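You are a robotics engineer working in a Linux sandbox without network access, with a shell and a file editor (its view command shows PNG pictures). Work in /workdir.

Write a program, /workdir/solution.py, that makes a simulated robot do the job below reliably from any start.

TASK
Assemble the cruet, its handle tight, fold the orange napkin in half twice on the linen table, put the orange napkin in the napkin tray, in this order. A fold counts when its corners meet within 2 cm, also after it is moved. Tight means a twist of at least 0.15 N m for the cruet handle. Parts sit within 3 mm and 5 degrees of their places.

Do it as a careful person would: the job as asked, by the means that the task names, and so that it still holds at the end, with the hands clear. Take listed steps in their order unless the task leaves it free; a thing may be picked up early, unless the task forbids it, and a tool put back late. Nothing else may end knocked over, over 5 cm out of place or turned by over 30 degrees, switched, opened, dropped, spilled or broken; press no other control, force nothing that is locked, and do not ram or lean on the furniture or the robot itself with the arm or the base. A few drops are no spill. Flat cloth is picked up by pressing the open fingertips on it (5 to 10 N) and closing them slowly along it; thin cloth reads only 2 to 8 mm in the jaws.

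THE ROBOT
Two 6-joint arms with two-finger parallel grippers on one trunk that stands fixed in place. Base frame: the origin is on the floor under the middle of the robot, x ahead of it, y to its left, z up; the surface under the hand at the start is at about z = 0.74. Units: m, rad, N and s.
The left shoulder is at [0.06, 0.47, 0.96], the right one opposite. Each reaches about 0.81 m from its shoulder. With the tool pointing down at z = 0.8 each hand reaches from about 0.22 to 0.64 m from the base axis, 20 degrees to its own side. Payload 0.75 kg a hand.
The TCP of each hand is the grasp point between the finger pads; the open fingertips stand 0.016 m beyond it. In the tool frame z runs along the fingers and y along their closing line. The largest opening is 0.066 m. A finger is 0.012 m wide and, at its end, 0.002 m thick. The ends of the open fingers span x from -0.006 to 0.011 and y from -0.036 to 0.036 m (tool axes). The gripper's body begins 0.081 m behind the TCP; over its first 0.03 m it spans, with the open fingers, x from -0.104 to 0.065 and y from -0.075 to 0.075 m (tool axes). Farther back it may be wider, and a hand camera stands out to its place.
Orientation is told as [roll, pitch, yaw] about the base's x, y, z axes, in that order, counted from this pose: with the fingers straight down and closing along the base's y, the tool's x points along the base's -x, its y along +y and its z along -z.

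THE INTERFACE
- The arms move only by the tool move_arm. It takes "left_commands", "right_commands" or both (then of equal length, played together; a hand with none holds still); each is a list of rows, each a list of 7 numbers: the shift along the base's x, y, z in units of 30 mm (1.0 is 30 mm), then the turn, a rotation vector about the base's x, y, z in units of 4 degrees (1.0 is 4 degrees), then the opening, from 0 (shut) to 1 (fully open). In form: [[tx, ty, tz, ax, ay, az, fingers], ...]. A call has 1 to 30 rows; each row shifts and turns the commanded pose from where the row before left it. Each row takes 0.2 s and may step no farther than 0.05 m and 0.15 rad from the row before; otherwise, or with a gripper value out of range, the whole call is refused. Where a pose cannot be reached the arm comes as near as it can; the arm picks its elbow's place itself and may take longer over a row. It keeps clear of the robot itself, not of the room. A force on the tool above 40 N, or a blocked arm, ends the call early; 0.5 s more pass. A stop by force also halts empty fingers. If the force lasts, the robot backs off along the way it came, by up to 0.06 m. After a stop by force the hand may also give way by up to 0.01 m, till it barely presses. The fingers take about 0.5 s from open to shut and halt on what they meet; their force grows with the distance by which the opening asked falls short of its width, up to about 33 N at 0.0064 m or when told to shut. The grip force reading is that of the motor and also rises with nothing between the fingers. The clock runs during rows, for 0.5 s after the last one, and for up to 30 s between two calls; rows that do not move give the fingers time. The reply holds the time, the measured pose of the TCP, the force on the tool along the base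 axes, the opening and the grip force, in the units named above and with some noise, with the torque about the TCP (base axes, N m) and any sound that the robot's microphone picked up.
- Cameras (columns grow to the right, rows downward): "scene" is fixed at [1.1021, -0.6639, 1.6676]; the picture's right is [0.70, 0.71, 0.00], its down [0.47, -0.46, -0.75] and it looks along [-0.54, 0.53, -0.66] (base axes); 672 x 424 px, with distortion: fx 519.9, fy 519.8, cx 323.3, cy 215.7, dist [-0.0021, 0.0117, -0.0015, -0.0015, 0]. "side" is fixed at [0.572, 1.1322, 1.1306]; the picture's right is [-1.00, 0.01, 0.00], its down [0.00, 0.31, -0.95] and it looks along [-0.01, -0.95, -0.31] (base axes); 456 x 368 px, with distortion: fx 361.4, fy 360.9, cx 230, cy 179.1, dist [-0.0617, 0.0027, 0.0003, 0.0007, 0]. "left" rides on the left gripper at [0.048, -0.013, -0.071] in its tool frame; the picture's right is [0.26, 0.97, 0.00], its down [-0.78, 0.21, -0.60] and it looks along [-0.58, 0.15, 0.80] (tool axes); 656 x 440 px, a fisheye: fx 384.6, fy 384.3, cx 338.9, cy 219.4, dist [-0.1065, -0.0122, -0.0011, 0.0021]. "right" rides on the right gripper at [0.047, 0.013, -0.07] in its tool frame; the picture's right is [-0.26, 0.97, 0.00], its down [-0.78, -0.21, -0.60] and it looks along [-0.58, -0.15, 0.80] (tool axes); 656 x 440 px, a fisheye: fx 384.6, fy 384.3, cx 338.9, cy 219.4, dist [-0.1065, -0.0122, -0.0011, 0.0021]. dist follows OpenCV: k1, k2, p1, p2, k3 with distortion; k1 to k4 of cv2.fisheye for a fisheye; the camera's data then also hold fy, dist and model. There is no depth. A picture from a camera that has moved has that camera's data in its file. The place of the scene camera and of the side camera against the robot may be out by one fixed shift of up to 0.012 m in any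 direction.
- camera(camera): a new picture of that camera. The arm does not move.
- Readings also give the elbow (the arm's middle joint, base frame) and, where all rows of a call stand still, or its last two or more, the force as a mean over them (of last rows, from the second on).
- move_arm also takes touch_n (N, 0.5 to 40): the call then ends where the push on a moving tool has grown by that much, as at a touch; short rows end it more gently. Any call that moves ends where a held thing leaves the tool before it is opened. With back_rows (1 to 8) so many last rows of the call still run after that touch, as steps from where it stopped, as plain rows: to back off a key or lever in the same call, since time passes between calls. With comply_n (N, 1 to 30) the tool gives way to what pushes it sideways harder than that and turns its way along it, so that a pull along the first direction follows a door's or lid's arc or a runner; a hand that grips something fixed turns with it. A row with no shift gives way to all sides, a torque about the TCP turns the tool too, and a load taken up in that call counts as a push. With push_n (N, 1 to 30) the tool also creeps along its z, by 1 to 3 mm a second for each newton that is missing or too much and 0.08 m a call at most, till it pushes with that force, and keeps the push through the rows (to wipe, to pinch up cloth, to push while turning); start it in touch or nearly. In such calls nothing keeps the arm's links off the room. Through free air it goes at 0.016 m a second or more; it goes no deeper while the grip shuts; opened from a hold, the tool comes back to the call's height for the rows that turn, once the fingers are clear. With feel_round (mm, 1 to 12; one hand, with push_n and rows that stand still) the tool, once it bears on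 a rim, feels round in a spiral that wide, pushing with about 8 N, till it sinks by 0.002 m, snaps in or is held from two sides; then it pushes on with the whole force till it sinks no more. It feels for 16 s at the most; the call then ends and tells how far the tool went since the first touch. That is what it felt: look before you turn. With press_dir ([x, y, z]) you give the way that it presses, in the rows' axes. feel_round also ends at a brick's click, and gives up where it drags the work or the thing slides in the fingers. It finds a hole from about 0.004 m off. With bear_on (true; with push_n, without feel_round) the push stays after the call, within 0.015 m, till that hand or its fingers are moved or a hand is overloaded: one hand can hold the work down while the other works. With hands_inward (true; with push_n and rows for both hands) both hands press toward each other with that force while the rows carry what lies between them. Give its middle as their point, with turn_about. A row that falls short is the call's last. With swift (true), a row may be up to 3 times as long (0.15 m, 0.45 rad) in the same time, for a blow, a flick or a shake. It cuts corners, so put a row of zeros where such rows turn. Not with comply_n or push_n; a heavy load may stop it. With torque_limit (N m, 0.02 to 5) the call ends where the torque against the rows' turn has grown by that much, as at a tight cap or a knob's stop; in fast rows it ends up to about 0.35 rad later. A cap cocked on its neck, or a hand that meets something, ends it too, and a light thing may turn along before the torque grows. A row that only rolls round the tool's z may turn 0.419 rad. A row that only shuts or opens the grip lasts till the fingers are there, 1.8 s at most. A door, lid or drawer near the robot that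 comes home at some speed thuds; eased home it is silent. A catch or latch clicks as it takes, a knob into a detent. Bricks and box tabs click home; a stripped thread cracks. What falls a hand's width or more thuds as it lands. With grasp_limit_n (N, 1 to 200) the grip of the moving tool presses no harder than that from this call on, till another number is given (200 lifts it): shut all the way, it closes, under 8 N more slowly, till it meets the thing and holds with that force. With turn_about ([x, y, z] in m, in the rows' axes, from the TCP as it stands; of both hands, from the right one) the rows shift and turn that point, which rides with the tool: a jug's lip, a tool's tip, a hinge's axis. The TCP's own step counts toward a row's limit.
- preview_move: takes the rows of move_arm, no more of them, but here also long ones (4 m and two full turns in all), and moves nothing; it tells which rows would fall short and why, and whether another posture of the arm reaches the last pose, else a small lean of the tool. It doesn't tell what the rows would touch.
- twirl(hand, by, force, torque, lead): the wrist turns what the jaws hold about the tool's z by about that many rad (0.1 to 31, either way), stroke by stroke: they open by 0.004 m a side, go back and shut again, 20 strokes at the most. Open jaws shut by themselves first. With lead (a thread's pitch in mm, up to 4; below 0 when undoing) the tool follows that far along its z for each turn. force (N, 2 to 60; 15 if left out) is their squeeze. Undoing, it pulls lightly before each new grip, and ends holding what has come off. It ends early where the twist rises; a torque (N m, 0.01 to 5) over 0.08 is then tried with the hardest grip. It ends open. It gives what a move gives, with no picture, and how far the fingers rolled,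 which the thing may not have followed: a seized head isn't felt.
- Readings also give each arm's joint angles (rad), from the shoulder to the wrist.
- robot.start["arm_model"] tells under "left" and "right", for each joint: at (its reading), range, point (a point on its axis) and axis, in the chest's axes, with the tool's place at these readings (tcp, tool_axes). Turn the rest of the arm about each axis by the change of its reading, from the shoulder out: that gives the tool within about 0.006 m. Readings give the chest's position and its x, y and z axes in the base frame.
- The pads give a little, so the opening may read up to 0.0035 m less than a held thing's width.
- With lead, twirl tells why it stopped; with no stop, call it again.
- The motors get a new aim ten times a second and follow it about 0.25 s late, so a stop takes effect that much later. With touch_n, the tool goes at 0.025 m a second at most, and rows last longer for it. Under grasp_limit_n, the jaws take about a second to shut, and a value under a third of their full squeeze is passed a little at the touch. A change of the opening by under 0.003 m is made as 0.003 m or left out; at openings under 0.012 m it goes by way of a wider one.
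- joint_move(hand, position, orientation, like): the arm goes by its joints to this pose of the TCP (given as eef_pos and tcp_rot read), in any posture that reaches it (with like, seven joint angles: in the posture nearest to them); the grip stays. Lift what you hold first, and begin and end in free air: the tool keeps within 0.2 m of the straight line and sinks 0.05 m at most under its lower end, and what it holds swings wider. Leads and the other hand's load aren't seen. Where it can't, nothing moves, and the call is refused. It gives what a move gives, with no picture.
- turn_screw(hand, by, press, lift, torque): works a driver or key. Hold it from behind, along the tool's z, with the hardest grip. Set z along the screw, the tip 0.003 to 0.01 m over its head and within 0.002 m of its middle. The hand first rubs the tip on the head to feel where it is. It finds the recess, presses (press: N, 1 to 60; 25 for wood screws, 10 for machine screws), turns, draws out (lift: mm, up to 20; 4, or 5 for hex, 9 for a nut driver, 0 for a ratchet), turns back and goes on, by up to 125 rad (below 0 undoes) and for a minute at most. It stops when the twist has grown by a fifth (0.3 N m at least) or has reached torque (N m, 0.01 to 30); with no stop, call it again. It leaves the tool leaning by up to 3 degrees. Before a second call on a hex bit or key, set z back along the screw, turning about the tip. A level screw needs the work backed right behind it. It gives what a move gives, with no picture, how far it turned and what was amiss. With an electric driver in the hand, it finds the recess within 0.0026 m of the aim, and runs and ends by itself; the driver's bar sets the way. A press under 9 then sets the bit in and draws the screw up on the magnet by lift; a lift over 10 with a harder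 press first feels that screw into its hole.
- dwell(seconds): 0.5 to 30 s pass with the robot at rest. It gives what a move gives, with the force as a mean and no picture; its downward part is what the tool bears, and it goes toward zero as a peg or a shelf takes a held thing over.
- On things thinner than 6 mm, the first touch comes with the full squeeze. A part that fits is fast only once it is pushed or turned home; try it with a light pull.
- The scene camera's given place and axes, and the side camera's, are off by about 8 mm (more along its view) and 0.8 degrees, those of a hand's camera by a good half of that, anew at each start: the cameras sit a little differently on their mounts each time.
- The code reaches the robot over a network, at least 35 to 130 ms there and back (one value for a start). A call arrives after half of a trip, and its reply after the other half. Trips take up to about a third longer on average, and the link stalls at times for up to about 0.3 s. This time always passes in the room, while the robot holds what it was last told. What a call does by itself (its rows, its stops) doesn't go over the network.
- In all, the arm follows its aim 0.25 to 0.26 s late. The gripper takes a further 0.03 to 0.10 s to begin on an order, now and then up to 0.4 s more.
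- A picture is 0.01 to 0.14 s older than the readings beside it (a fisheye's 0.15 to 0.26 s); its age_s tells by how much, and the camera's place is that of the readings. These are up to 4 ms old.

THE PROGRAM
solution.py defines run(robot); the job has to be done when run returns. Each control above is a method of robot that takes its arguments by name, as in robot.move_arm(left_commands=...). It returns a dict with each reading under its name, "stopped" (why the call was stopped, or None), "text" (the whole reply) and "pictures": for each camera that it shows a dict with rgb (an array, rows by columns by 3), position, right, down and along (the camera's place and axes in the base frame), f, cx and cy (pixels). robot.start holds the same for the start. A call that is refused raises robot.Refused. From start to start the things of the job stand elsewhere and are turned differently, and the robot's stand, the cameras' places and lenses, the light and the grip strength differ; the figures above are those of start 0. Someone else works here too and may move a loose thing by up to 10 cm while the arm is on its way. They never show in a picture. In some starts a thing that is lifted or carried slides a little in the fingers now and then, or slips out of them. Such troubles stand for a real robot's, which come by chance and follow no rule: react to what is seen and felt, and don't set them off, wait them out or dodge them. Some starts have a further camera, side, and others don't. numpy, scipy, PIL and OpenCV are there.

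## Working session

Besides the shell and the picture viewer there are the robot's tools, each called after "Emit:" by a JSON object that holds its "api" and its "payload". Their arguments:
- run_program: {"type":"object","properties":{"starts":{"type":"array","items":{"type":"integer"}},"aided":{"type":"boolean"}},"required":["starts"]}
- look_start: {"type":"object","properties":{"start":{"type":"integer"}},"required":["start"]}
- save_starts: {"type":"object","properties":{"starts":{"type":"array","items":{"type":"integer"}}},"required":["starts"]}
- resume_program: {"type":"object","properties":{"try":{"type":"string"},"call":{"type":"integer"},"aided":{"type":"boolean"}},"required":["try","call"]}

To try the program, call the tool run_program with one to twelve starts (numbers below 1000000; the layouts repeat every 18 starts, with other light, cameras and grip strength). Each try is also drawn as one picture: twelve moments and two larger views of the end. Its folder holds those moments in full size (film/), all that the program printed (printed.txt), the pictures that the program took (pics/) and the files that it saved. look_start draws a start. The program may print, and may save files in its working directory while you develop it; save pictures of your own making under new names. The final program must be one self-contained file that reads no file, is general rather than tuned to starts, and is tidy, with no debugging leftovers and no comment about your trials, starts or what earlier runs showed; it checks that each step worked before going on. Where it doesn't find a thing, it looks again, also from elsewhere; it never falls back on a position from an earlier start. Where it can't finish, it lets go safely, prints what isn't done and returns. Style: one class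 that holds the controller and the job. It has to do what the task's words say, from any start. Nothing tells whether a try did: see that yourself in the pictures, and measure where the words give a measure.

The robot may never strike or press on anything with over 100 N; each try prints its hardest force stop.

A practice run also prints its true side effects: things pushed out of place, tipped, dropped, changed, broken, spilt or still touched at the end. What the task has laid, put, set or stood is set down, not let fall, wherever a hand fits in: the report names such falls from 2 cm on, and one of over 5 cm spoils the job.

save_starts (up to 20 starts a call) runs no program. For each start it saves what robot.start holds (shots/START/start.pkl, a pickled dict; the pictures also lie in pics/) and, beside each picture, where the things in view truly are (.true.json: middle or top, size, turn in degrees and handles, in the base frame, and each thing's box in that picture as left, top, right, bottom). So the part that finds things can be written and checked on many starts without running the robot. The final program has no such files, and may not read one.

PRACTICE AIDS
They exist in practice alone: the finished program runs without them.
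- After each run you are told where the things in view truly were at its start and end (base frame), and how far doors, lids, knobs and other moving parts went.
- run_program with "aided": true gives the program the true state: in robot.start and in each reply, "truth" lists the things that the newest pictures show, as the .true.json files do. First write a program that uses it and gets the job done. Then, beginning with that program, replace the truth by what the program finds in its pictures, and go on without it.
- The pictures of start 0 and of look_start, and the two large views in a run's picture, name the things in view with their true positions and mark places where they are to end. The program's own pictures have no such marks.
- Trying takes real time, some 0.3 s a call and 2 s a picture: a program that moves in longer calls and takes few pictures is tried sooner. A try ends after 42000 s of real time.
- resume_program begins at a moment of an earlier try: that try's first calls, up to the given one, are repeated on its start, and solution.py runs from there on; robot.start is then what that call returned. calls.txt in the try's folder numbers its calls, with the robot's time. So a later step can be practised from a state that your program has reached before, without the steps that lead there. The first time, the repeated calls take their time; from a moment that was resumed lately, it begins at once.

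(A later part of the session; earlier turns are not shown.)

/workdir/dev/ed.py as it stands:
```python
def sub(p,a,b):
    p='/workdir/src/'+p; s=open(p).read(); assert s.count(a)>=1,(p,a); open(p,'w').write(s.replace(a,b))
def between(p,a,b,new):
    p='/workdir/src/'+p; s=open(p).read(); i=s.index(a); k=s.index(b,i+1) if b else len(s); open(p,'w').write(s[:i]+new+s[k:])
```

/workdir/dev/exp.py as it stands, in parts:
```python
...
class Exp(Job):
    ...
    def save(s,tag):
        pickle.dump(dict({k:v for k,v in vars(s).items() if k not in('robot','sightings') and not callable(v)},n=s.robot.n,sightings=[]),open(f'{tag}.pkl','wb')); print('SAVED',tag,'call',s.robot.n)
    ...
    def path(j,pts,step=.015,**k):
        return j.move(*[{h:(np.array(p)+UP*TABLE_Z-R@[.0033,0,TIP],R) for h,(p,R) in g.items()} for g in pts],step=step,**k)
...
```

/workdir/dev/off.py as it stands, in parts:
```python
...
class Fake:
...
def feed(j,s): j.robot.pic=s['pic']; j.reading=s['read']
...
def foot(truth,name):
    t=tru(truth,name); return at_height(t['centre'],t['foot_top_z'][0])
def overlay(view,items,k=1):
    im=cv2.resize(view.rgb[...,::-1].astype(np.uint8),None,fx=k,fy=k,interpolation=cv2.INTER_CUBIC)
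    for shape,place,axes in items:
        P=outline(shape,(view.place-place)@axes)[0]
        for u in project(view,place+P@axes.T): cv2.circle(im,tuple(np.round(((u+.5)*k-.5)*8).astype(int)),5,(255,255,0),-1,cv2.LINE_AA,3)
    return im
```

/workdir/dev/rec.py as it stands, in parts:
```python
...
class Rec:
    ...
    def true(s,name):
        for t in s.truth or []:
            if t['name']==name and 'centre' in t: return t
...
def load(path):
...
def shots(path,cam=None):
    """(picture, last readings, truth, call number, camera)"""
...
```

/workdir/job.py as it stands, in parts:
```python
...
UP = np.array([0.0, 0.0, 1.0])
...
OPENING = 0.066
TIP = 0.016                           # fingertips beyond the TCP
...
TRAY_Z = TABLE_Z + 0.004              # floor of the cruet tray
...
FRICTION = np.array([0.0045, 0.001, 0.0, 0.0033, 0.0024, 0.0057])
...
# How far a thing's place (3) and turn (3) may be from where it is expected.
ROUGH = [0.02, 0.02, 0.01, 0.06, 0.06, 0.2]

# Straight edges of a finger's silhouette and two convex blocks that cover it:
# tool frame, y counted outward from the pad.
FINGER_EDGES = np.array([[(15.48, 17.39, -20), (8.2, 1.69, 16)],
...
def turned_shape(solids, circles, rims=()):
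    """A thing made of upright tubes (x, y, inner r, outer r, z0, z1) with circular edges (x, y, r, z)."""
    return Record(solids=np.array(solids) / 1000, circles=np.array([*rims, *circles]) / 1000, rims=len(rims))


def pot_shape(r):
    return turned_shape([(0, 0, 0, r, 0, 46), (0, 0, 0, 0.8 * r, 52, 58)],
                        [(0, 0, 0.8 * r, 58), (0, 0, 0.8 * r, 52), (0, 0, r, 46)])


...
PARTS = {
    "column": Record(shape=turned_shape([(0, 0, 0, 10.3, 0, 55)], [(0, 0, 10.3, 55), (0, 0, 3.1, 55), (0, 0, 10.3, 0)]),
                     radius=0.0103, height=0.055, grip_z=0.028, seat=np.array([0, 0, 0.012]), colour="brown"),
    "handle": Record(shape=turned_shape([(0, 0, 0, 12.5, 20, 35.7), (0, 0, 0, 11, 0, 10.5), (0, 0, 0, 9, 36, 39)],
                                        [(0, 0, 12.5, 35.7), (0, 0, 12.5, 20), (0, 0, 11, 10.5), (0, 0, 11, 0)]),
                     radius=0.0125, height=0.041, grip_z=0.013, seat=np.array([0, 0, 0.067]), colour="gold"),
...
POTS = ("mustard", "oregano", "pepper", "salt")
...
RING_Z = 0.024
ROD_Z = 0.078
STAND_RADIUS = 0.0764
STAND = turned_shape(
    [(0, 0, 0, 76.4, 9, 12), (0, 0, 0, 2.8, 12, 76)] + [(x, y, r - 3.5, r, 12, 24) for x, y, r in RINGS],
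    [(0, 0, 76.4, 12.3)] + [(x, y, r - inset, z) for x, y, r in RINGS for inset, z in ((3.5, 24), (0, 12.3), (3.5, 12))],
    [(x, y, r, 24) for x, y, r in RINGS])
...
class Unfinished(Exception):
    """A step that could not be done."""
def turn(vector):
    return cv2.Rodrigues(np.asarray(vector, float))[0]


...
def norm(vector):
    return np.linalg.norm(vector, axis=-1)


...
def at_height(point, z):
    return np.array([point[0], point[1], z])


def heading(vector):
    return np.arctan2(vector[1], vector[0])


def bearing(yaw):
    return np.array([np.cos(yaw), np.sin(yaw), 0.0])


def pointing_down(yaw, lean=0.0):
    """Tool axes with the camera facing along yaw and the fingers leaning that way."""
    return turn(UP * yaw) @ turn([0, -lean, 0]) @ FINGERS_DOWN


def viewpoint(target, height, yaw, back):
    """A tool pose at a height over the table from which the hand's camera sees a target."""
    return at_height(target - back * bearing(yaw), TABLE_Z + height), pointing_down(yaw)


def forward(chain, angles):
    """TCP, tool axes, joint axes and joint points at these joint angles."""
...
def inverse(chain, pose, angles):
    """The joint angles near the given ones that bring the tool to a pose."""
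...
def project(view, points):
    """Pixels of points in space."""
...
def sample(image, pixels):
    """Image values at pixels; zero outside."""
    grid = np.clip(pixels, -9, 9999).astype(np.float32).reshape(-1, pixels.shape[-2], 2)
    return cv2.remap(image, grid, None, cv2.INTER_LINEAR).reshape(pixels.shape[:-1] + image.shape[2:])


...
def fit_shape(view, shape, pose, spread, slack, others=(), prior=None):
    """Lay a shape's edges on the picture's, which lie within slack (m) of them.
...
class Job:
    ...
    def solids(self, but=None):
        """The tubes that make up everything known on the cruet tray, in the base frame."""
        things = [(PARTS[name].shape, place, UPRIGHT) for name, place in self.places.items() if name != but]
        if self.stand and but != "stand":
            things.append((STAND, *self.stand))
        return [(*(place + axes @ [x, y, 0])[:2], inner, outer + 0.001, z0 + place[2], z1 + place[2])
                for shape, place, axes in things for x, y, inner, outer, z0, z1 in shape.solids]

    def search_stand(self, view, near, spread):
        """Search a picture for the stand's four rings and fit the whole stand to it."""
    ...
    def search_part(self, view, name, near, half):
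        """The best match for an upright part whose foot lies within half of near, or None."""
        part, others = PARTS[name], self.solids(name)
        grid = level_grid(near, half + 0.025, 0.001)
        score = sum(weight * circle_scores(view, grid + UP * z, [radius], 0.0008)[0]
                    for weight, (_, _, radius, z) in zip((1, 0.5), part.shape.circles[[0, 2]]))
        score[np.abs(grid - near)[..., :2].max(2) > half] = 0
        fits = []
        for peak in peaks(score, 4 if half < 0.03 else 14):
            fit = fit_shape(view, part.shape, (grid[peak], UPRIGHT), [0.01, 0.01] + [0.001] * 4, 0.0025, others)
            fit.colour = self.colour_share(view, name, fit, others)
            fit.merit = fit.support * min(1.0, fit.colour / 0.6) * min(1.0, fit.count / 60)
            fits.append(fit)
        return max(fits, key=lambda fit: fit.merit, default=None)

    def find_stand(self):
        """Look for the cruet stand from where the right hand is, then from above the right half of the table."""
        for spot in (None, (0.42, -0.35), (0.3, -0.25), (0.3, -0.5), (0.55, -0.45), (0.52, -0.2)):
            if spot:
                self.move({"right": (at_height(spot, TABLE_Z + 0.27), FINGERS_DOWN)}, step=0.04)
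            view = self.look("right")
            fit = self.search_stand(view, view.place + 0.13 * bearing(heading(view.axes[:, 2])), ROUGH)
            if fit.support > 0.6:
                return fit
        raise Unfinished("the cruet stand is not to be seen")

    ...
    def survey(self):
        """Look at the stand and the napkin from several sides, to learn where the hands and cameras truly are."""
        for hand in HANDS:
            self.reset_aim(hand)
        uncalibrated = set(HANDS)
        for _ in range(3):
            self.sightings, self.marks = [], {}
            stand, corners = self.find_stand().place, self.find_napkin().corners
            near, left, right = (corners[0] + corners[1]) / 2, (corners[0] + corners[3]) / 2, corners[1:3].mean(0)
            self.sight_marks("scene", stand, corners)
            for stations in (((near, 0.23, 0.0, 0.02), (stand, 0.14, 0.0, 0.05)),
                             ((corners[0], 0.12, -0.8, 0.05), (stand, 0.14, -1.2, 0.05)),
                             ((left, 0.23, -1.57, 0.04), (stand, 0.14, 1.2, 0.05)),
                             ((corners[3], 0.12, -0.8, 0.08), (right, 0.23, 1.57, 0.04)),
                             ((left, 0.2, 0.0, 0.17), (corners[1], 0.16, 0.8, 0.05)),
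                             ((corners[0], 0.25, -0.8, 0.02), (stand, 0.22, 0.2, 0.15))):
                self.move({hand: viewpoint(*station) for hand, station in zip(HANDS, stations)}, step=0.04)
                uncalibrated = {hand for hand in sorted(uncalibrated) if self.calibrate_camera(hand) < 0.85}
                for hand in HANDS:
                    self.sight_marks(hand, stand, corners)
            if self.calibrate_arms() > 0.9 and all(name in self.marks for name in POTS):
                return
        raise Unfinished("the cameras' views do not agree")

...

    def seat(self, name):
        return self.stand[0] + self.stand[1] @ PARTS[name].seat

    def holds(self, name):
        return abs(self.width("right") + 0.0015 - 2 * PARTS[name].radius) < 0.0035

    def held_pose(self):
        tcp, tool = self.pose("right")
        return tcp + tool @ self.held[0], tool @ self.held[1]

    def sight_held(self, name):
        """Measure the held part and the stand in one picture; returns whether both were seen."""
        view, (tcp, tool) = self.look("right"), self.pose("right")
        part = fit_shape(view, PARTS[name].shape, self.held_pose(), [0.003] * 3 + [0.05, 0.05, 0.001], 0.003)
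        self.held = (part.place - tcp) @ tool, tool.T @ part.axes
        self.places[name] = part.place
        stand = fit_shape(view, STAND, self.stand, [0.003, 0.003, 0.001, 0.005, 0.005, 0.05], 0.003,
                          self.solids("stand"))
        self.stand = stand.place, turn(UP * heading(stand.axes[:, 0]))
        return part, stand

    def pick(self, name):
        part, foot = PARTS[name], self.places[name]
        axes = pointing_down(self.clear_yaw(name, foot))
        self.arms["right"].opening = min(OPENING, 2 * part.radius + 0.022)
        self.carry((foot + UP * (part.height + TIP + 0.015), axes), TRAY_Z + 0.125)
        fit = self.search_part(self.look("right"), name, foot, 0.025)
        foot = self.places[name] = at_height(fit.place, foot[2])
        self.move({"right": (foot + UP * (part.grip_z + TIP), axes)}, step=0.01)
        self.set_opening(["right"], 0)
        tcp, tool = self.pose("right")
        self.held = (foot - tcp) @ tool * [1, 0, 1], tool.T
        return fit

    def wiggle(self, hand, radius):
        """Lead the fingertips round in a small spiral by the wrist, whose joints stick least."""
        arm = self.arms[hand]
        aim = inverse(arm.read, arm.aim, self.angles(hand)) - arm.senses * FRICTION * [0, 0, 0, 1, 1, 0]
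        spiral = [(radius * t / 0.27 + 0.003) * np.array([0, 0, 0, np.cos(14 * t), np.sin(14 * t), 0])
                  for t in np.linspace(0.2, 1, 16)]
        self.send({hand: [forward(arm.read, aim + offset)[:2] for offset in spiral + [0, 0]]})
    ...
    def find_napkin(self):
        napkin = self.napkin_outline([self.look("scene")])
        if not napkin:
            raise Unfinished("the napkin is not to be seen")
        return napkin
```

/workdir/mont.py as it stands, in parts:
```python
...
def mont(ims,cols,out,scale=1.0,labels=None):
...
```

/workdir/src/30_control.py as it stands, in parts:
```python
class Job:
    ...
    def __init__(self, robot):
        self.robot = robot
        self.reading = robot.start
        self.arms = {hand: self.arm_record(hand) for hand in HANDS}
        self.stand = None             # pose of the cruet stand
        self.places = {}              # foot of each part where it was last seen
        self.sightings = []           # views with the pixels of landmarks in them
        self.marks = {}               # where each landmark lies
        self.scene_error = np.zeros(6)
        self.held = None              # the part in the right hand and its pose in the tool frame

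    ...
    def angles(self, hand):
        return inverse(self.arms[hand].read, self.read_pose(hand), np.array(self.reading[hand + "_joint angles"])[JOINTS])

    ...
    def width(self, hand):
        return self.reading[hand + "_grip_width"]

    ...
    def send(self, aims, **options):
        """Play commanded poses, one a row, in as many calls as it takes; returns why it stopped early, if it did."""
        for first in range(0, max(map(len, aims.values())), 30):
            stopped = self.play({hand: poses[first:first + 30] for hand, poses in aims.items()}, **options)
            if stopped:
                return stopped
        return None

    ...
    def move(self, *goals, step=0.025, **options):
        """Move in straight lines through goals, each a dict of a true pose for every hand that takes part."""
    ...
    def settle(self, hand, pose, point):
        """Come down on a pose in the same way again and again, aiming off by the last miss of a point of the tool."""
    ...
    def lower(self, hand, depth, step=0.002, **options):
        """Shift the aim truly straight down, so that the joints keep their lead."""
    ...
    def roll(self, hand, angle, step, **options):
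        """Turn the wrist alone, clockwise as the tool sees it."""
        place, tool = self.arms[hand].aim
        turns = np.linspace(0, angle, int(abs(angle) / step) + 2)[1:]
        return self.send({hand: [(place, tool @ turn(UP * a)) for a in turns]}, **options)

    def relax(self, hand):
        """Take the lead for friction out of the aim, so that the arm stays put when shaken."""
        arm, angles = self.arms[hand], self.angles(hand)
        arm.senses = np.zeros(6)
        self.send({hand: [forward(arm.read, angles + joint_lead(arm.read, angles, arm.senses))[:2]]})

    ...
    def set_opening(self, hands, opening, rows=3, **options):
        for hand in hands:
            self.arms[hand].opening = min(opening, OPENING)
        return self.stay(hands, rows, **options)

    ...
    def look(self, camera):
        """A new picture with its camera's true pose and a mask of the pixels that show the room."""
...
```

Emit:
{"api": "resume_program", "payload": {"try": "019_start0", "call": 133, "aided": true}}

```text
start 0: the program ran to its end; ended at 339 s after 76 calls; force stops 0; side effects: none; picture: runs/020_start0/film.png
truly, at the start (base frame, m): salt pot middle [0.355, -0.272, 0.775], turned -90.0 degrees; pepper pot middle [0.355, -0.342, 0.775], turned -90.0 degrees; oregano pot middle [0.433, -0.45, 0.775], turned -90.0 degrees; mustard pot middle [0.352, -0.418, 0.775], turned -90.0 degrees; cruet column middle [0.5, -0.45, 0.771], turned -90.0 degrees; cruet handle middle [0.55, -0.42, 0.764], turned -90.0 degrees; orange napkin middle [0.452, 0.001, 0.741], its own corners [[0.273, 0.178, 0.741], [0.278, -0.178, 0.741], [0.629, -0.172, 0.741], [0.625, 0.174, 0.741]], 98% lying open; linen table top [0.545, -0.02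, 0.74], turned -90.0 degrees; napkin tray top [0.445, 0.32, 0.745], turned -90.0 degrees; cruet tray middle [0.445, -0.36, 0.746], turned -90.0 degrees; cruet stand middle [0.489, -0.324, 0.783], turned -90.0 degrees; napkin tray middle [0.445, 0.32, 0.755], turned -90.0 degrees
truly, at the end (base frame, m): salt pot middle [0.443, -0.332, 0.787], turned 87.0 degrees; pepper pot middle [0.498, -0.368, 0.787], turned 121.0 degrees; oregano pot middle [0.534, -0.312, 0.787], turned 127.0 degrees; mustard pot middle [0.478, -0.276, 0.787], turned 172.0 degrees; cruet column middle [0.488, -0.322, 0.783], turned 145.0 degrees; cruet handle middle [0.488, -0.322, 0.831], turned 171.0 degrees; orange napkin middle [0.452, 0.001, 0.741], its own corners [[0.273, 0.178, 0.741], [0.278, -0.178, 0.741], [0.629, -0.172, 0.741], [0.625, 0.174, 0.741]], 98% lying open; linen table top [0.545, -0.02, 0.74], turned -90.0 degrees; napkin tray top [0.445, 0.32, 0.745], turned -90.0 degrees; cruet stand middle [0.488, -0.322, 0.783], turned 148.0 degrees; cruet tray middle [0.446, -0.36, 0.746], turned -90.0 degrees; napkin tray middle [0.445, 0.32, 0.755], turned -90.0 degrees
```

```bash
cd /workdir && cat runs/020*/out.txt | cut -c1-400
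```

```text
134 s [-0.5 -0.3 31.3] q5 -2.368 lag -14 [1.0, -0.3, 3.4] -0.1 0.036 | 0.814 -45.0 0 [0.488, -0.323] -89.0  []
136 relax [ 0.4 -0.5 30.0] q5 -2.366 lag -2 [7.1, 1.6, -0.4] 0.09 0.036 | 0.814 -45.0 0 [0.488, -0.323] -89.0  []
138 grip [-1.4 -0.5 29.9] q5 -2.363 lag -5 [0.5, -0.9, 0.4] 0.04 0.0238 | 0.814 -45.0 0 [0.487, -0.323] -89.0  []
141 turn [-1.1  1.5 29.4] q5 1.829 lag 3 [1.8, 0.1, 0.8] 0.12 0.0238 | 0.813 74.0 0 [0.488, -0.323] -89.0  []
145 grip [-1.6 -0.2 29.4] q5 -2.354 lag -14 [-1.9, 0.3, 0.0] -0.14 0.0237 | 0.813 74.0 0 [0.488, -0.324] -89.0  []
148 turn [-2.2  1.8 28.8] q5 1.825 lag 6 [3.7, 2.1, -0.4] 0.09 0.0237 | 0.813 -166.0 0 [0.487, -0.321] -119.0  []
152 grip [-1.9  0.4 28.9] q5 -2.359 lag -9 [-0.7, 0.8, 0.1] -0.11 0.0238 | 0.813 -165.0 0 [0.486, -0.322] -119.0  []
155 turn [-2.2  2.6 28.4] q5 1.815 lag 16 [-2.4, -1.1, 0.4] 0.08 0.0238 | 0.812 -45.0 0 [0.487, -0.322] -168.0  []
159 grip [-1.5 -0.2 27.6] q5 -2.360 lag -8 [6.9, 2.6, 0.0] -0.12 0.0238 | 0.812 -45.0 0 [0.486, -0.323] -168.0  []
163 turn [-2.4  2.6 27.5] q5 1.810 lag 21 [3.8, 1.5, 0.0] 0.14 0.0238 | 0.812 75.0 0 [0.486, -0.322] 171.0  []
167 grip [-0.9 -0.1 28.6] q5 -2.360 lag -7 [3.0, 1.5, 0.3] -0.09 0.0246 | 0.812 76.0 0 [0.486, -0.322] 171.0  []
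171 turn [-1.3  3.9 28.0] q5 1.807 lag 24 [11.7, 3.8, 0.9] 0.26 0.0246 | 0.811 -164.0 0 [0.488, -0.322] 158.0  []
175 grip [-1.7 -0.2 28.0] q5 -2.357 lag -11 [2.5, -0.4, 0.1] -0.03 0.0246 | 0.811 -164.0 0 [0.487, -0.324] 158.0  []
177 turn [-1.9 -0.1 27.9] q5 -2.209 lag 0 [-2.2, 0.2, 0.1] -0.29 0.0246 | 0.811 -172.0 0 [0.487, -0.324] 156.0 stopped in row 3 (right hand): the torque grew by the amount asked; the commanded pose is now the measured one []
SAVED snug call 177
178 dwell [-2.0 -0.1 27.9] q5 -2.215 lag 5 [-2.4, -0.9, -0.1] -0.18 0.0246 | 0.811 -172.0 0 [0.487, -0.324] 157.0  []
179 dwell [-2.0 -0.1 27.9] q5 -2.215 lag 5 [-2.3, 0.6, -0.3] -0.11 0.0246 | 0.811 -172.0 0 [0.487, -0.324] 157.0  []
180 dwell [-2.0 -0.2 27.9] q5 -2.216 lag 7 [-3.1, -1.0, 0.3] -0.17 0.0246 | 0.811 -172.0 0 [0.487, -0.324] 157.0  []
181 dwell [-2.1 -0.2 27.9] q5 -2.216 lag 7 [-1.5, -0.7, -0.2] -0.09 0.0246 | 0.811 -172.0 0 [0.487, -0.324] 157.0  []
182 stay [-2.1 -0.2 27.9] q5 -2.216 lag 7 [-3.2, -0.2, -0.4] -0.13 0.0246 | 0.811 -172.0 0 [0.487, -0.324] 157.0  []
183 stay [-2.1 -0.2 27.9] q5 -2.216 lag 7 [-1.5, -1.0, 0.0] -0.11 0.0246 | 0.811 -172.0 0 [0.487, -0.324] 157.0  []
184 stay [-2.1 -0.2 27.9] q5 -2.216 lag 7 [-3.2, -0.7, -0.1] -0.1 0.0246 | 0.811 -172.0 0 [0.487, -0.324] 157.0  []
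185 stay [-2.1 -0.2 27.9] q5 -2.216 lag 7 [-2.9, -1.1, 0.3] -0.12 0.0246 | 0.811 -172.0 0 [0.487, -0.324] 157.0  []
187 press [-1.9 -0.1 27.8] q5 -2.216 lag 7 [-7.0, -2.5, 8.0] -0.15 0.0246 | 0.811 -172.0 0 [0.487, -0.324] 157.0  []
189 inc [-1.7 -0.1 27.8] q5 -2.191 lag 22 [-5.2, -3.7, 7.8] 0.39 0.0246 | 0.811 -173.0 0 [0.487, -0.323] 156.0  []
191 inc [-0.5  0.1 27.9] q5 -2.152 lag 24 [0.2, -1.1, 6.6] 0.34 0.0246 | 0.811 -175.0 0 [0.488, -0.323] 156.0  []
193 inc [  0.0   0.4  27.9] q5 -2.108 lag 19 [-3.3, -2.1, 6.8] 0.39 0.0246 | 0.811 -177.0 0 [0.489, -0.323] 155.0  []
195 inc [-0.1  0.4 27.9] q5 -2.072 lag 23 [-2.5, -2.0, 5.0] 0.47 0.0246 | 0.811 -178.0 0 [0.489, -0.323] 155.0  []
197 inc [-0.3  0.2 28.0] q5 -2.036 lag 27 [-7.3, -3.2, 4.4] 0.54 0.0246 | 0.811 180.0 0 [0.489, -0.323] 154.0  []
199 inc [  0.1   0.3  27.8] q5 -1.994 lag 25 [-2.1, -1.7, 6.7] 0.55 0.0246 | 0.811 178.0 0 [0.489, -0.323] 154.0  []
201 inc [-0.1  0.3 27.9] q5 -1.954 lag 25 [-7.5, -3.2, 4.6] 0.51 0.0246 | 0.811 177.0 0 [0.489, -0.323] 153.0  []
203 inc [-0.5  0.6 27.8] q5 -1.906 lag 17 [-9.8, -3.9, 3.8] 0.51 0.0246 | 0.811 174.0 0 [0.488, -0.322] 151.0  []
205 inc [-0.4  1.0 27.7] q5 -1.874 lag 25 [2.9, 0.6, 6.9] 0.53 0.0246 | 0.811 173.0 0 [0.488, -0.322] 149.0  []
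207 inc [-0.5  0.9 27.7] q5 -1.834 lag 25 [-5.7, -2.6, 4.4] 0.58 0.0246 | 0.811 171.0 0 [0.488, -0.322] 148.0  []
209 open [-1.9  1.0 24.7] q5 -1.817 lag 9 [-7.2, -1.8, 1.5] 0.16 0.0357 | 0.811 171.0 0 [0.488, -0.322] 148.0  []
```

```bash
cd /workdir
cat > tmp/salt.py <<'E'
import sys; sys.path[:0]=['/workdir/dev','/workdir']
from off import *
import pickle
d=pickle.load(open('runs/015_start0/seen.pkl','rb')); S=shots(17,'right')
j=Job.__new__(Job); vars(j).update(d); j.robot=Fake(None)
ims=[]
for n,name in ((59,'salt'),(43,'pepper'),(96,'oregano'),(113,'mustard'),(63,'salt'),(47,'pepper'),(100,'oregano'),(117,'mustard')):
    s=[s for s in S if s['n']==n][0]; feed(j,s); v=j.look('right'); p=foot(s['truth'],name)+[-.0018,.001,0]
    f=fit_shape(v,PARTS[name].shape,(p,UPRIGHT),[.003,.003,.001,.001,.001,.001],.002); r=PARTS[name].radius
    a=heading(v.place-p)+np.linspace(-.8,.8,40); dr=np.arange(-3,2,.1)/1000
    P=f.place+(r+dr)[:,None,None]*np.c_[np.cos(a),np.sin(a),0*a]
    prof=sample(v.image,project(v,P)).mean(1); g=norm(prof[2:]-prof[:-2]); print(name,f.support,dr[1+g.argmax()]*1e3,g.max())
    u=project(v,p+UP*.02)*2
    im=overlay(v,[(turned_shape([(0,0,0,r*1e3-1,0,46)],[(0,0,r*1e3-.5,0)]),f.place,f.axes)],2)
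    ims.append(cv2.getRectSubPix(im,(330,330),tuple(u)))
mont(ims,4,'tmp/m.png',1,['']*len(ims))
E
python3 tmp/salt.py
```

```text
salt 0.8034814751148224 -0.699999999999998 6.5741463
pepper 0.6344736587276775 2.6645352591003757e-15 1.430736
oregano 0.7368045370262789 -0.699999999999998 7.406804
mustard 0.7693435141605697 -0.4999999999999977 5.676862
salt 0.7732599979887406 -0.4999999999999977 14.623602
pepper 0.7286814445698703 -0.799999999999998 11.760736
oregano 0.7308676998530116 -0.699999999999998 23.744627
mustard 0.8250359091404322 -0.5999999999999979 20.64867
```

View /workdir/tmp/m.png

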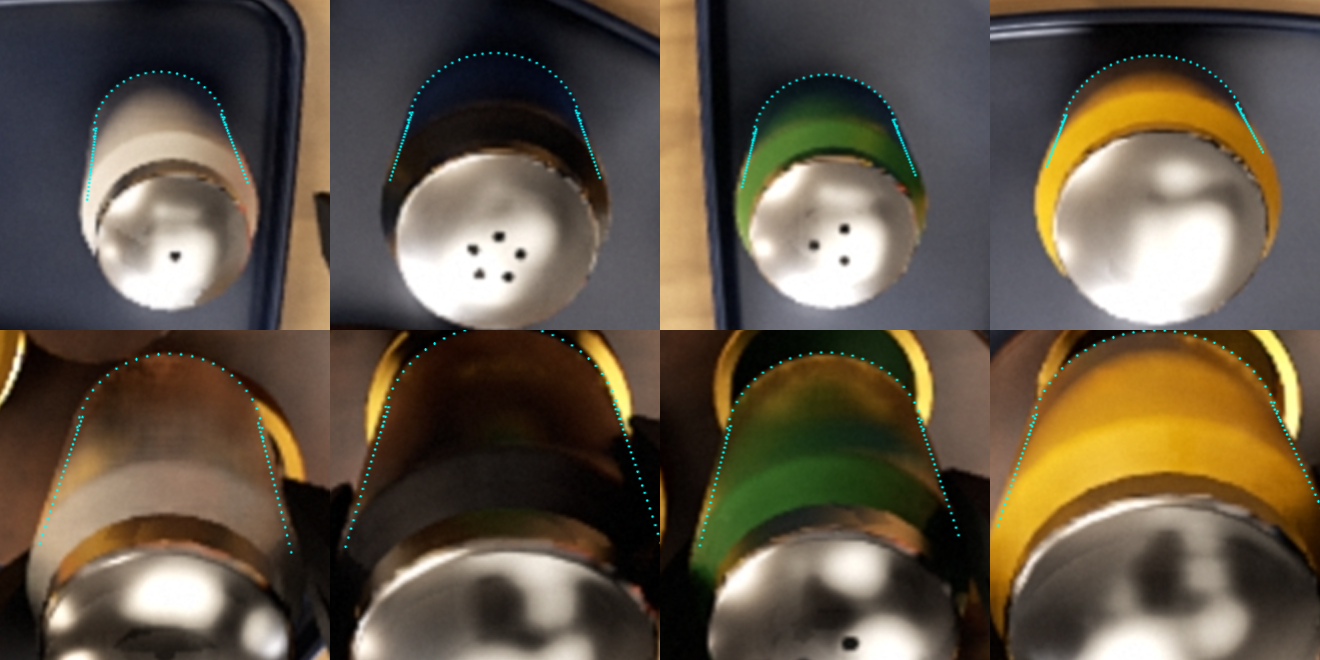

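```bash
cd /workdir && cat > tmp/patch.py <<'E'
import sys; sys.path[:0]=['/workdir/dev']
from ed import *
sub('10_head.py',"(0, 0, r, 46)])","(0, 0, r, 46), (0, 0, r, 1.3)])")
sub('10_head.py',"ROUGH = [0.02, 0.02, 0.01, 0.06, 0.06, 0.2]\n","""ROUGH = [0.02, 0.02, 0.01, 0.06, 0.06, 0.2]
STANDING = [0.01, 0.01, 0.0015, 0.002, 0.002, 0.1]
GRIPPED = [0.005, 0.001, 0.005, 0.004, 0.04, 0.001]
""")
sub('10_head.py',"ROD_Z = 0.078\n","ROD_Z = 0.078\nTHREAD_Z = 0.070\nCLEAR_Z = TRAY_Z + ROD_Z + 0.013      # above all of the cruet but its fitted handle\n")
sub('30_control.py',"""        self.places = {}              # foot of each part where it was last seen
""","""        self.places = {}              # foot of each part where it was last seen
        self.seated = set()           # the parts that are on the stand
""")
sub('30_control.py',"# the part in the right hand and its pose in the tool frame","# pose of the part in the right hand, in the tool frame")
sub('40_see.py',"[0.01, 0.01] + [0.001] * 4","STANDING")
sub('45_survey.py',"""            stand, corners = self.find_stand().place, self.find_napkin().corners
""","""            stand, corners = self.find_stand(ROUGH).place, self.find_napkin().corners
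""")
sub('45_survey.py',"def find_stand(self):","def find_stand(self, spread):")
sub('45_survey.py',"bearing(heading(view.axes[:, 2])), ROUGH)","bearing(heading(view.axes[:, 2])), spread)")
open('/workdir/src/40_see.py','a').write('''    def seat(self, name):
        return self.stand[0] + self.stand[1] @ PARTS[name].seat

    def note_stand(self, fit):
        self.stand = fit.place, turn(UP * heading(fit.axes[:, 0]))
        self.places.update({name: self.seat(name) for name in self.seated})

    def sight_stand(self, view):
        """Bring the stand's pose up to date; returns whether the view shows the stand."""
        fit = fit_shape(view, STAND, self.stand, STANDING, 0.003, self.solids("stand"))
        if fit.support < 0.55:
            fit = self.search_stand(view, self.stand[0], STANDING)
        if fit.support < 0.55 or fit.count < 120:
            return False
        self.note_stand(fit)
        return True

    def sight_part(self, view, name):
        """Bring an upright part's place up to date; returns whether the view shows the part."""
        centre = self.stand[0]
        searches = [(self.places[name], 0.02)] if name in self.places else []
        searches += [(centre - 0.001 * UP, 0.28)] + [(centre + UP * z, STAND_RADIUS) for z in (0.012, RING_Z)]
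        for near, half in searches + [(self.seat(name), 0.01)]:
            fit = self.search_part(view, name, near, half)
            if fit and fit.merit > 0.45:
                self.places[name] = fit.place
                return True
        return False

    def sight_held(self, view, name):
        """Bring the held part's pose up to date, as it may have slid; returns whether the view shows it."""
        tcp, tool = self.pose("right")
        riding = Record(**{**vars(view), "place": (view.place - tcp) @ tool, "axes": tool.T @ view.axes})
        shape, (place, axes) = PARTS[name].shape, self.held
        fit = fit_shape(riding, shape, self.held, GRIPPED, 0.003)
        if fit.support < 0.6:
            guesses = [(turn([0, pitch, 0]) @ (place + [x, 0, z]), turn([0, pitch, 0]) @ axes)
                       for x in (-0.005, 0, 0.005) for z in (-0.006, 0, 0.006, 0.012) for pitch in (-0.2, 0, 0.2)]
            fit = max((fit_shape(riding, shape, guess, GRIPPED, 0.003) for guess in guesses), key=lambda f: f.support)
        if fit.support > 0.45:
            self.held = fit.place, fit.axes
        self.places[name] = self.held_pose()[0]
        return fit.support > 0.45

''')
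E
python3 tmp/patch.py
cat > src/50_cruet.py <<'E'
    # ---- Assembling the cruet ----

    def carry(self, pose, height):
        """Take the right hand up to a height, across and down to a pose."""
        tcp, tool = self.pose("right")
        return self.move({"right": (at_height(tcp, max(height, tcp[2])), tool)},
                         {"right": (at_height(pose[0], max(height, pose[0][2])), pose[1])}, {"right": pose})

    def rise(self, hand, height, step=0.015):
        tcp, tool = self.pose(hand)
        return self.move({hand: (tcp + UP * height, tool)}, step=step)

    def holds(self, name):
        return abs(self.width("right") + 0.0015 - 2 * PARTS[name].radius) < 0.0035

    def held_pose(self):
        tcp, tool = self.pose("right")
        return tcp + tool @ self.held[0], tool @ self.held[1]

    def clear_yaw(self, name, foot):
        """The yaw at which open fingers round a part keep farthest from all else."""
        tall = [solid for solid in self.solids(name) if solid[5] > foot[2] + PARTS[name].grip_z - 0.004]

        def room(yaw):
            spots = foot + np.outer([-0.05, -0.036, 0.036, 0.05], bearing(yaw + np.pi / 2))
            gaps = [norm(spots[:, :2] - (x, y)).min() - outer for x, y, _, outer, _, _ in tall]
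            return min(gaps + [0.022]) - 0.002 * abs(yaw - 0.3)

        return max(np.radians(np.arange(-75, 110, 5)), key=room)

    def take_stock(self, wanted):
        """Look over the cruet tray from one side after another until the wanted parts have been seen."""
        missing = set(PARTS) - self.seated
        for yaw, back in ((0.0, 0.04), (1.3, 0.06), (-1.3, 0.06), (0.0, 0.16), (0.6, -0.04), (-0.9, -0.04)):
            self.carry(viewpoint(np.mean([self.stand[0], *self.places.values()], 0), 0.2, yaw, back), CLEAR_Z + 0.06)
            view = self.look("right")
            self.sight_stand(view)
            missing = {name for name in sorted(missing) if not self.sight_part(view, name)}
            if not missing & set(wanted):
                return
        raise Unfinished("not to be seen standing: " + ", ".join(sorted(missing & set(wanted))))

    def hover_over(self, name):
        """Bring the open fingers over a part, following it if it was moved; returns whether they are over it."""
        part = PARTS[name]
        self.arms["right"].opening = min(OPENING, 2 * part.radius + 0.022)
        for _ in range(4):
            foot = self.places[name]
            height = max(CLEAR_Z, foot[2] + part.height + 0.013) + TIP
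            self.carry((at_height(foot, height), pointing_down(self.clear_yaw(name, foot))), height + 0.01)
            if not self.sight_part(self.look("right"), name):
                self.take_stock([name])
            elif norm(self.places[name] - foot) < 0.006:
                return True
        return False

    def pick(self, name):
        """Grip a standing part; returns whether it is in the fingers."""
        if not self.hover_over(name):
            return False
        foot, axes = self.places[name], pointing_down(heading(-self.pose("right")[1][:, 0]))
        if self.move({"right": (foot + UP * (PARTS[name].grip_z + TIP), axes)}, step=0.006, touch_n=12):
            return False
        if not self.sight_part(self.look("right"), name) or norm(self.places[name] - foot) > 0.005:
            return False
        tcp, tool = self.pose("right")
        self.held = (self.places[name] - tcp) @ tool * [1, 0, 1], turn([0, np.arctan2(*tool[2, [0, 2]]), 0])
        self.set_opening(["right"], 0, rows=4)
        return self.holds(name)

    def holding_at(self, name, foot):
        """The tool pose that holds the part upright with its foot at a place."""
        axes = pointing_down(self.clear_yaw(name, at_height(foot, min(foot[2], self.seat(name)[2]))))
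        axes = turn(np.cross(axes @ self.held[1][:, 2], UP)) @ axes
        return foot - axes @ self.held[0], axes

    def wiggle(self, hand, radius):
        """Lead the fingertips round in a small spiral by the wrist, whose joints stick least."""
        arm = self.arms[hand]
        aim = inverse(arm.read, arm.aim, self.angles(hand)) - arm.senses * FRICTION * [0, 0, 0, 1, 1, 0]
        spiral = [(radius * t / 0.27 + 0.003) * np.array([0, 0, 0, np.cos(14 * t), np.sin(14 * t), 0])
                  for t in np.linspace(0.2, 1, 16)]
        self.send({hand: [forward(arm.read, aim + offset)[:2] for offset in spiral + [0, 0]]})

    def sink_to(self, z):
        """Lower the held part's foot to a height, wiggling it if it catches; returns whether it got there."""
        self.lower("right", self.held_pose()[0][2] - z)
        if self.held_pose()[0][2] > z + 0.002:
            self.wiggle("right", 0.0025)
        return self.held_pose()[0][2] < z + 0.002

    def insert(self, name):
        """Carry the held part to the stand and lower it into its seat; returns whether it is down."""
        mouth = RING_Z if name in POTS else ROD_Z
        bottom = THREAD_Z if name == "handle" else PARTS[name].seat[2]
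        height = CLEAR_Z
        for _ in range(9):
            seat = self.seat(name)
            pose = self.holding_at(name, at_height(seat, height))
            self.carry(pose, pose[0][2])
            if not self.holds(name):
                return False
            view = self.look("right")
            if not self.sight_held(view, name):
                return False
            if not self.sight_stand(view):
                self.rise("right", 0.08)
                self.note_stand(self.find_stand(STANDING))
            level = self.stand[0][2] + mouth
            if norm(self.seat(name) - seat) > 0.006:
                height = CLEAR_Z
            elif height > level + 0.02:
                height = level + 0.013
            else:
                self.settle("right", self.holding_at(name, at_height(self.seat(name), level + 0.004)), self.held[0])
                if self.holds(name) and self.sink_to(level - 0.007):
                    level = self.stand[0][2] + bottom
                    self.lower("right", self.held_pose()[0][2] - level + 0.002, step=0.004, touch_n=14)
                    if self.held_pose()[0][2] < level + 0.003:
                        return True
        return False

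    def put_back(self, name, foot):
        """Stand the held part where it was taken from."""
        self.carry(self.holding_at(name, foot + 0.015 * UP), CLEAR_Z + self.held[0][2])
        self.lower("right", 0.02, touch_n=6)

    def release(self, name):
        if self.holds(name):
            self.places[name] = self.held_pose()[0]
        self.relax("right")
        self.set_opening(["right"], 2 * PARTS[name].radius + 0.014, rows=4)
        self.rise("right", max(CLEAR_Z + TIP - self.pose("right")[0][2], 0.045))

    def sits(self, view, name):
        """Whether a view shows a part upright in its seat."""
        fit = self.search_part(view, name, self.seat(name), 0.012)
        return bool(fit and fit.merit > 0.4 and norm((fit.place - self.seat(name)) * [1, 1, 0.5]) < 0.0028)

    def fit_part(self, name):
        for _ in range(6):
            picked = self.pick(name)
            origin = self.places[name]
            if picked and not self.insert(name) and self.holds(name):
                self.put_back(name, origin)
            self.release(name)
            view = self.look("right")
            if self.sight_stand(view) and self.sits(view, name):
                self.seated.add(name)
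                return
            self.take_stock([name])
        raise Unfinished(f"the {name} is not in its place on the stand")

    def twist(self):
        return self.reading["right_wrist_torque"][2]

    def tighten(self):
        """Screw the handle down stroke by stroke, bearing on it so that the stand doesn't turn along."""
        handle, idle = PARTS["handle"], []
        for _ in range(10):
            self.roll("right", -STROKE / 2 - self.angles("right")[5], 0.145)
            idle.append(abs(self.twist()))
            self.sight_stand(self.look("right"))
            pose = self.seat("handle") + UP * (handle.grip_z + TIP + 0.003), pointing_down(heading(-self.pose("right")[1][:, 0]))
            self.carry(pose, pose[0][2])
            self.settle("right", pose, np.zeros(3))
            self.set_opening(["right"], 0, rows=4)
            self.lower("right", 0.003)
            tight = False
            if self.holds("handle") and self.roll("right", STROKE, 0.1, torque_limit=0.15):
                self.rise("right", -0.003)
                twists = []
                while len(twists) < 7 and not tight:
                    self.roll("right", 0.035, 0.02)
                    twists.append(self.twist())
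                    tight = len(twists) > 2 and np.mean(twists[-3:]) - np.mean(idle) > TIGHT
            self.relax("right")
            self.set_opening(["right"], 2 * handle.radius + 0.012, rows=4)
            if tight:
                self.rise("right", 0.05)
                return
        raise Unfinished("the handle does not get tight")

    def assemble_cruet(self):
        self.note_stand(self.find_stand(STANDING))
        self.take_stock(PARTS)
        for name in ("column", "pepper", "salt", "oregano", "mustard", "handle"):
            self.fit_part(name)
        self.tighten()

E
python3 - <<'E'
import sys; sys.path[:0]=['/workdir/dev']
from ed import *
sub('10_head.py',"STAND_RADIUS = 0.0764\n","STAND_RADIUS = 0.0764\nSTROKE = 4.4                          # of the wrist when it screws the handle on\nTIGHT = 0.25                          # twist to reach, with a margin for the noise of its reading\n")
E
./build.sh
cat > dev/trace.py <<'E'
"""Exp with a trace of the job's steps (out.txt) and of true movements of things"""
from exp import *
import job,traceback,time
FULL=dict(column='cruet column',handle='cruet handle',mustard='mustard pot',oregano='oregano pot',pepper='pepper pot',salt='salt pot',stand='cruet stand')
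def mm(v): return '('+' '.join(f'{x*1000:.1f}' for x in v)+')'
def short(x):
    if isinstance(x,(bool,np.bool_,str,int)) or x is None: return str(x)[:70]
    if isinstance(x,(float,np.floating)): return f'{x:.3f}'
    if isinstance(x,np.ndarray) and x.shape==(3,): return mm(x)
    if isinstance(x,Record) and hasattr(x,'support'): return f'fit{mm(x.place)} s{x.support:.2f} n{x.count} c{getattr(x,"colour",0):.2f}'
    return ''
class Trace(Exp):
    last={}; depth=0
    def rel(s,n):
        a,b=s.robot.true(FULL[n]),s.robot.true(FULL['stand'])
        if not(a and b): return ''
        f=lambda t:at_height(t['centre'],t['foot_top_z'][0])
        return f"true{mm(f(a)-f(b)-turn(UP*np.radians(b['yaw']+90))@PARTS[n].seat)} tilt{a['tilt']}"
    def watch(s):
        for t in s.robot.truth or []:
            if 'centre' in t:
                c=np.array(t['centre']); o=s.last.get(t['name'])
                if o is None or norm(c-o[0])>.012 or abs(t.get('tilt',0)-o[1])>4:
                    if o is not None and (t['name'] not in s.busy or abs(t.get('tilt',0)-o[1])>4): print(f'  !! [{s.robot.n}]',t['name'],mm(o[0]),'->',mm(c),t.get('yaw'),'tilt',t.get('tilt'))
                    s.last[t['name']]=c,t.get('tilt',0)
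    busy=()
    def play(s,*a,**k):
        r=super().play(*a,**k)
        extra=[x for x in s.reading['text'].split('\n') if not x.startswith(('left_','right_','chest','t:','left joints allow','right joints allow','stopped'))]
        if r or extra: print(f'  ** [{s.robot.n}]',(r or '')[:110],*extra)
        s.watch(); return r
    def look(s,c):
        v=super().look(c); s.watch(); return v
    def search_part(s,*a):
        s.lastfit=super().search_part(*a); return s.lastfit
def traced(name,extra=None,save=False):
    def f(s,*a,**k):
        n0=s.robot.n
        if save: s.save(f'{name}{n0}')
        if name=='insert': s.busy=(FULL[a[0]],)
        r=getattr(super(Trace,s),name)(*a,**k)
        if name=='sits': s.busy=()
        print(f'[{n0}-{s.robot.n}]',name,*filter(None,map(short,a)),'->',short(r),extra(s,*a) if extra else ''); return r
    setattr(Trace,name,f)
traced('pick',lambda s,n:f'w{s.width("right")} {short(s.lastfit)}'); traced('insert',lambda s,n:mm(s.held_pose()[0]-s.seat(n))); traced('put_back'); traced('wiggle'); traced('take_stock')
traced('sight_held',lambda s,v,n:f'held{mm(s.held[0])} pitch{np.degrees(s.held[1][0,2]):.1f} seen{mm(s.held_pose()[0]-s.seat(n))} {s.rel(n)}')
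traced('sits',lambda s,v,n:f'{short(s.lastfit)} seen{mm(s.lastfit.place-s.seat(n)) if s.lastfit else ""} {s.rel(n)}')
traced('twist'); traced('tighten',lambda s:(s.look('right') and 0,s.rel('handle'),[(t['centre'],t['yaw']) for t in map(s.robot.true,('cruet handle','cruet stand')) if t]),save=True)
traced('fit_part',save=True)
E
mv dev/trace.py dev/tr.py
cat > solution.py <<'E'
import sys; sys.path[:0]=['/workdir/dev']
from tr import *
def run(robot):
    j=Trace(robot)
    try:
        j.survey(); j.save('survey'); j.assemble_cruet(); j.save('cruet')
    except Exception: traceback.print_exc(file=sys.stdout)
E
```

```text
(no output)
```

Emit:
{"api": "run_program", "payload": {"starts": [1,2,3,4], "aided": true}}

```text
start 1: the program ran to its end; ended at 378 s after 212 calls; force stops 0; side effects: none; picture: runs/021_start1/film.png
truly, at the start (base frame, m): salt pot middle [0.355, -0.272, 0.775], turned -90.0 degrees; pepper pot middle [0.355, -0.342, 0.775], turned -90.0 degrees; oregano pot middle [0.433, -0.45, 0.775], turned -90.0 degrees; mustard pot middle [0.352, -0.418, 0.775], turned -90.0 degrees; cruet column middle [0.5, -0.45, 0.771], turned -90.0 degrees; cruet handle middle [0.55, -0.42, 0.764], turned -90.0 degrees; orange napkin middle [0.421, -0.033, 0.741], its own corners [[0.259, 0.16, 0.741], [0.232, -0.195, 0.741], [0.582, -0.221, 0.741], [0.609, 0.124, 0.741]], 98% lying open; linen table top [0.545, -0.02, 0.74], turned -90.0 degrees; napkin tray top [0.445, 0.32, 0.745], turned -90.0 degrees; cruet tray middle [0.445, -0.36, 0.746], turned -90.0 degrees; cruet stand middle [0.489, -0.324, 0.783], turned -90.0 degrees; napkin tray middle [0.445, 0.32, 0.755], turned -90.0 degrees
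truly, at the end (base frame, m): salt pot middle [0.524, -0.353, 0.787], turned -151.0 degrees; pepper pot middle [0.525, -0.287, 0.787], turned -112.0 degrees; oregano pot middle [0.459, -0.286, 0.787], turned -106.0 degrees; mustard pot middle [0.457, -0.351, 0.787], turned -67.0 degrees; cruet column middle [0.492, -0.32, 0.783], turned -97.0 degrees; cruet handle middle [0.492, -0.32, 0.831], turned -50.0 degrees; orange napkin middle [0.421, -0.033, 0.741], its own corners [[0.259, 0.16, 0.741], [0.232, -0.195, 0.741], [0.582, -0.221, 0.741], [0.609, 0.124, 0.741]], 98% lying open; linen table top [0.545, -0.02, 0.74], turned -90.0 degrees; napkin tray top [0.445, 0.32, 0.745], turned -90.0 degrees; cruet stand middle [0.492, -0.32, 0.783], turned -91.0 degrees; cruet tray middle [0.446, -0.359, 0.746], turned -90.0 degrees; napkin tray middle [0.445, 0.32, 0.755], turned -90.0 degrees

start 2: the program ran to its end; ended at 56 s after 38 calls; force stops 0; side effects: none; picture: runs/021_start2/film.png
truly, at the start (base frame, m): salt pot middle [0.355, -0.272, 0.775], turned -90.0 degrees; pepper pot middle [0.355, -0.342, 0.775], turned -90.0 degrees; oregano pot middle [0.433, -0.45, 0.775], turned -90.0 degrees; mustard pot middle [0.352, -0.418, 0.775], turned -90.0 degrees; cruet column middle [0.5, -0.45, 0.771], turned -90.0 degrees; cruet handle middle [0.55, -0.42, 0.764], turned -90.0 degrees; orange napkin middle [0.46, -0.042, 0.741], its own corners [[0.285, 0.139, 0.741], [0.283, -0.217, 0.741], [0.634, -0.219, 0.741], [0.637, 0.128, 0.741]], 97% lying open; linen table top [0.545, -0.02, 0.74], turned -90.0 degrees; napkin tray top [0.445, 0.32, 0.745], turned -90.0 degrees; cruet tray middle [0.445, -0.36, 0.746], turned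 -90.0 degrees; cruet stand middle [0.489, -0.324, 0.783], turned -90.0 degrees; napkin tray middle [0.445, 0.32, 0.755], turned -90.0 degrees
truly, at the end (base frame, m): salt pot middle [0.355, -0.272, 0.775], turned -90.0 degrees; pepper pot middle [0.355, -0.342, 0.775], turned -90.0 degrees; oregano pot middle [0.433, -0.45, 0.775], turned -90.0 degrees; mustard pot middle [0.352, -0.418, 0.775], turned -90.0 degrees; cruet column middle [0.5, -0.45, 0.771], turned -90.0 degrees; cruet handle middle [0.55, -0.42, 0.764], turned -90.0 degrees; orange napkin middle [0.46, -0.042, 0.741], its own corners [[0.285, 0.139, 0.741], [0.283, -0.217, 0.741], [0.634, -0.219, 0.741], [0.637, 0.128, 0.741]], 97% lying open; linen table top [0.545, -0.02, 0.74], turned -90.0 degrees; napkin tray top [0.445, 0.32, 0.745], turned -90.0 degrees; cruet tray middle [0.445, -0.36, 0.746], turned -90.0 degrees; cruet stand middle [0.489, -0.324, 0.783], turned -90.0 degrees; napkin tray middle [0.445, 0.32, 0.755], turned -90.0 degrees

start 3: the program ran to its end; ended at 58 s after 38 calls; force stops 0; side effects: none; picture: runs/021_start3/film.png
truly, at the start (base frame, m): salt pot middle [0.355, -0.272, 0.775], turned -90.0 degrees; pepper pot middle [0.355, -0.342, 0.775], turned -90.0 degrees; oregano pot middle [0.433, -0.45, 0.775], turned -90.0 degrees; mustard pot middle [0.352, -0.418, 0.775], turned -90.0 degrees; cruet column middle [0.5, -0.45, 0.771], turned -90.0 degrees; cruet handle middle [0.55, -0.42, 0.764], turned -90.0 degrees; orange napkin middle [0.42, -0.032, 0.741], its own corners [[0.253, 0.156, 0.741], [0.235, -0.199, 0.741], [0.586, -0.215, 0.741], [0.603, 0.131, 0.741]], 98% lying open; linen table top [0.545, -0.02,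 0.74], turned -90.0 degrees; napkin tray top [0.445, 0.32, 0.745], turned -90.0 degrees; cruet tray middle [0.445, -0.36, 0.746], turned -90.0 degrees; cruet stand middle [0.489, -0.324, 0.783], turned -90.0 degrees; napkin tray middle [0.445, 0.32, 0.755], turned -90.0 degrees
truly, at the end (base frame, m): salt pot middle [0.355, -0.272, 0.775], turned -90.0 degrees; pepper pot middle [0.355, -0.342, 0.775], turned -90.0 degrees; oregano pot middle [0.433, -0.45, 0.775], turned -90.0 degrees; mustard pot middle [0.352, -0.418, 0.775], turned -90.0 degrees; cruet column middle [0.5, -0.45, 0.771], turned -90.0 degrees; cruet handle middle [0.55, -0.42, 0.764], turned -90.0 degrees; orange napkin middle [0.42, -0.032, 0.741], its own corners [[0.253, 0.156, 0.741], [0.235, -0.199, 0.741], [0.586, -0.215, 0.741], [0.603, 0.131, 0.741]], 98% lying open; linen table top [0.545, -0.02, 0.74], turned -90.0 degrees; napkin tray top [0.445, 0.32, 0.745], turned -90.0 degrees; cruet tray middle [0.445, -0.36, 0.746], turned -90.0 degrees; cruet stand middle [0.489, -0.324, 0.783], turned -90.0 degrees; napkin tray middle [0.445, 0.32, 0.755], turned -90.0 degrees

start 4: the program ran to its end; ended at 58 s after 40 calls; force stops 0; side effects: none; picture: runs/021_start4/film.png
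truly, at the start (base frame, m): salt pot middle [0.355, -0.272, 0.775], turned -90.0 degrees; pepper pot middle [0.355, -0.342, 0.775], turned -90.0 degrees; oregano pot middle [0.433, -0.45, 0.775], turned -90.0 degrees; mustard pot middle [0.352, -0.418, 0.775], turned -90.0 degrees; cruet column middle [0.5, -0.45, 0.771], turned -90.0 degrees; cruet handle middle [0.55, -0.42, 0.764], turned -90.0 degrees; orange napkin middle [0.414, -0.021, 0.741], its own corners [[0.21, 0.126, 0.741], [0.27, -0.225, 0.741], [0.616, -0.164, 0.741], [0.558, 0.178, 0.741]], 98% lying open; linen table top [0.545, -0.02, 0.74], turned -90.0 degrees; napkin tray top [0.445, 0.32, 0.745], turned -90.0 degrees; cruet tray middle [0.445, -0.36, 0.746], turned -90.0 degrees; cruet stand middle [0.489, -0.324, 0.783], turned -90.0 degrees; napkin tray middle [0.445, 0.32, 0.755], turned -90.0 degrees
truly, at the end (base frame, m): salt pot middle [0.355, -0.272, 0.775], turned -90.0 degrees; pepper pot middle [0.355, -0.342, 0.775], turned -90.0 degrees; oregano pot middle [0.433, -0.45, 0.775], turned -90.0 degrees; mustard pot middle [0.352, -0.418, 0.775], turned -90.0 degrees; cruet column middle [0.5, -0.45, 0.771], turned -90.0 degrees; cruet handle middle [0.55, -0.42, 0.764], turned -90.0 degrees; orange napkin middle [0.414, -0.021, 0.741], its own corners [[0.21, 0.126, 0.741], [0.27, -0.225, 0.741], [0.616, -0.164, 0.741], [0.558, 0.178, 0.741]], 98% lying open; linen table top [0.545, -0.02, 0.74], turned -90.0 degrees; napkin tray top [0.445, 0.32, 0.745], turned -90.0 degrees; cruet tray middle [0.445, -0.36, 0.746], turned -90.0 degrees; cruet stand middle [0.489, -0.324, 0.783], turned -90.0 degrees; napkin tray middle [0.445, 0.32, 0.755], turned -90.0 degrees
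```

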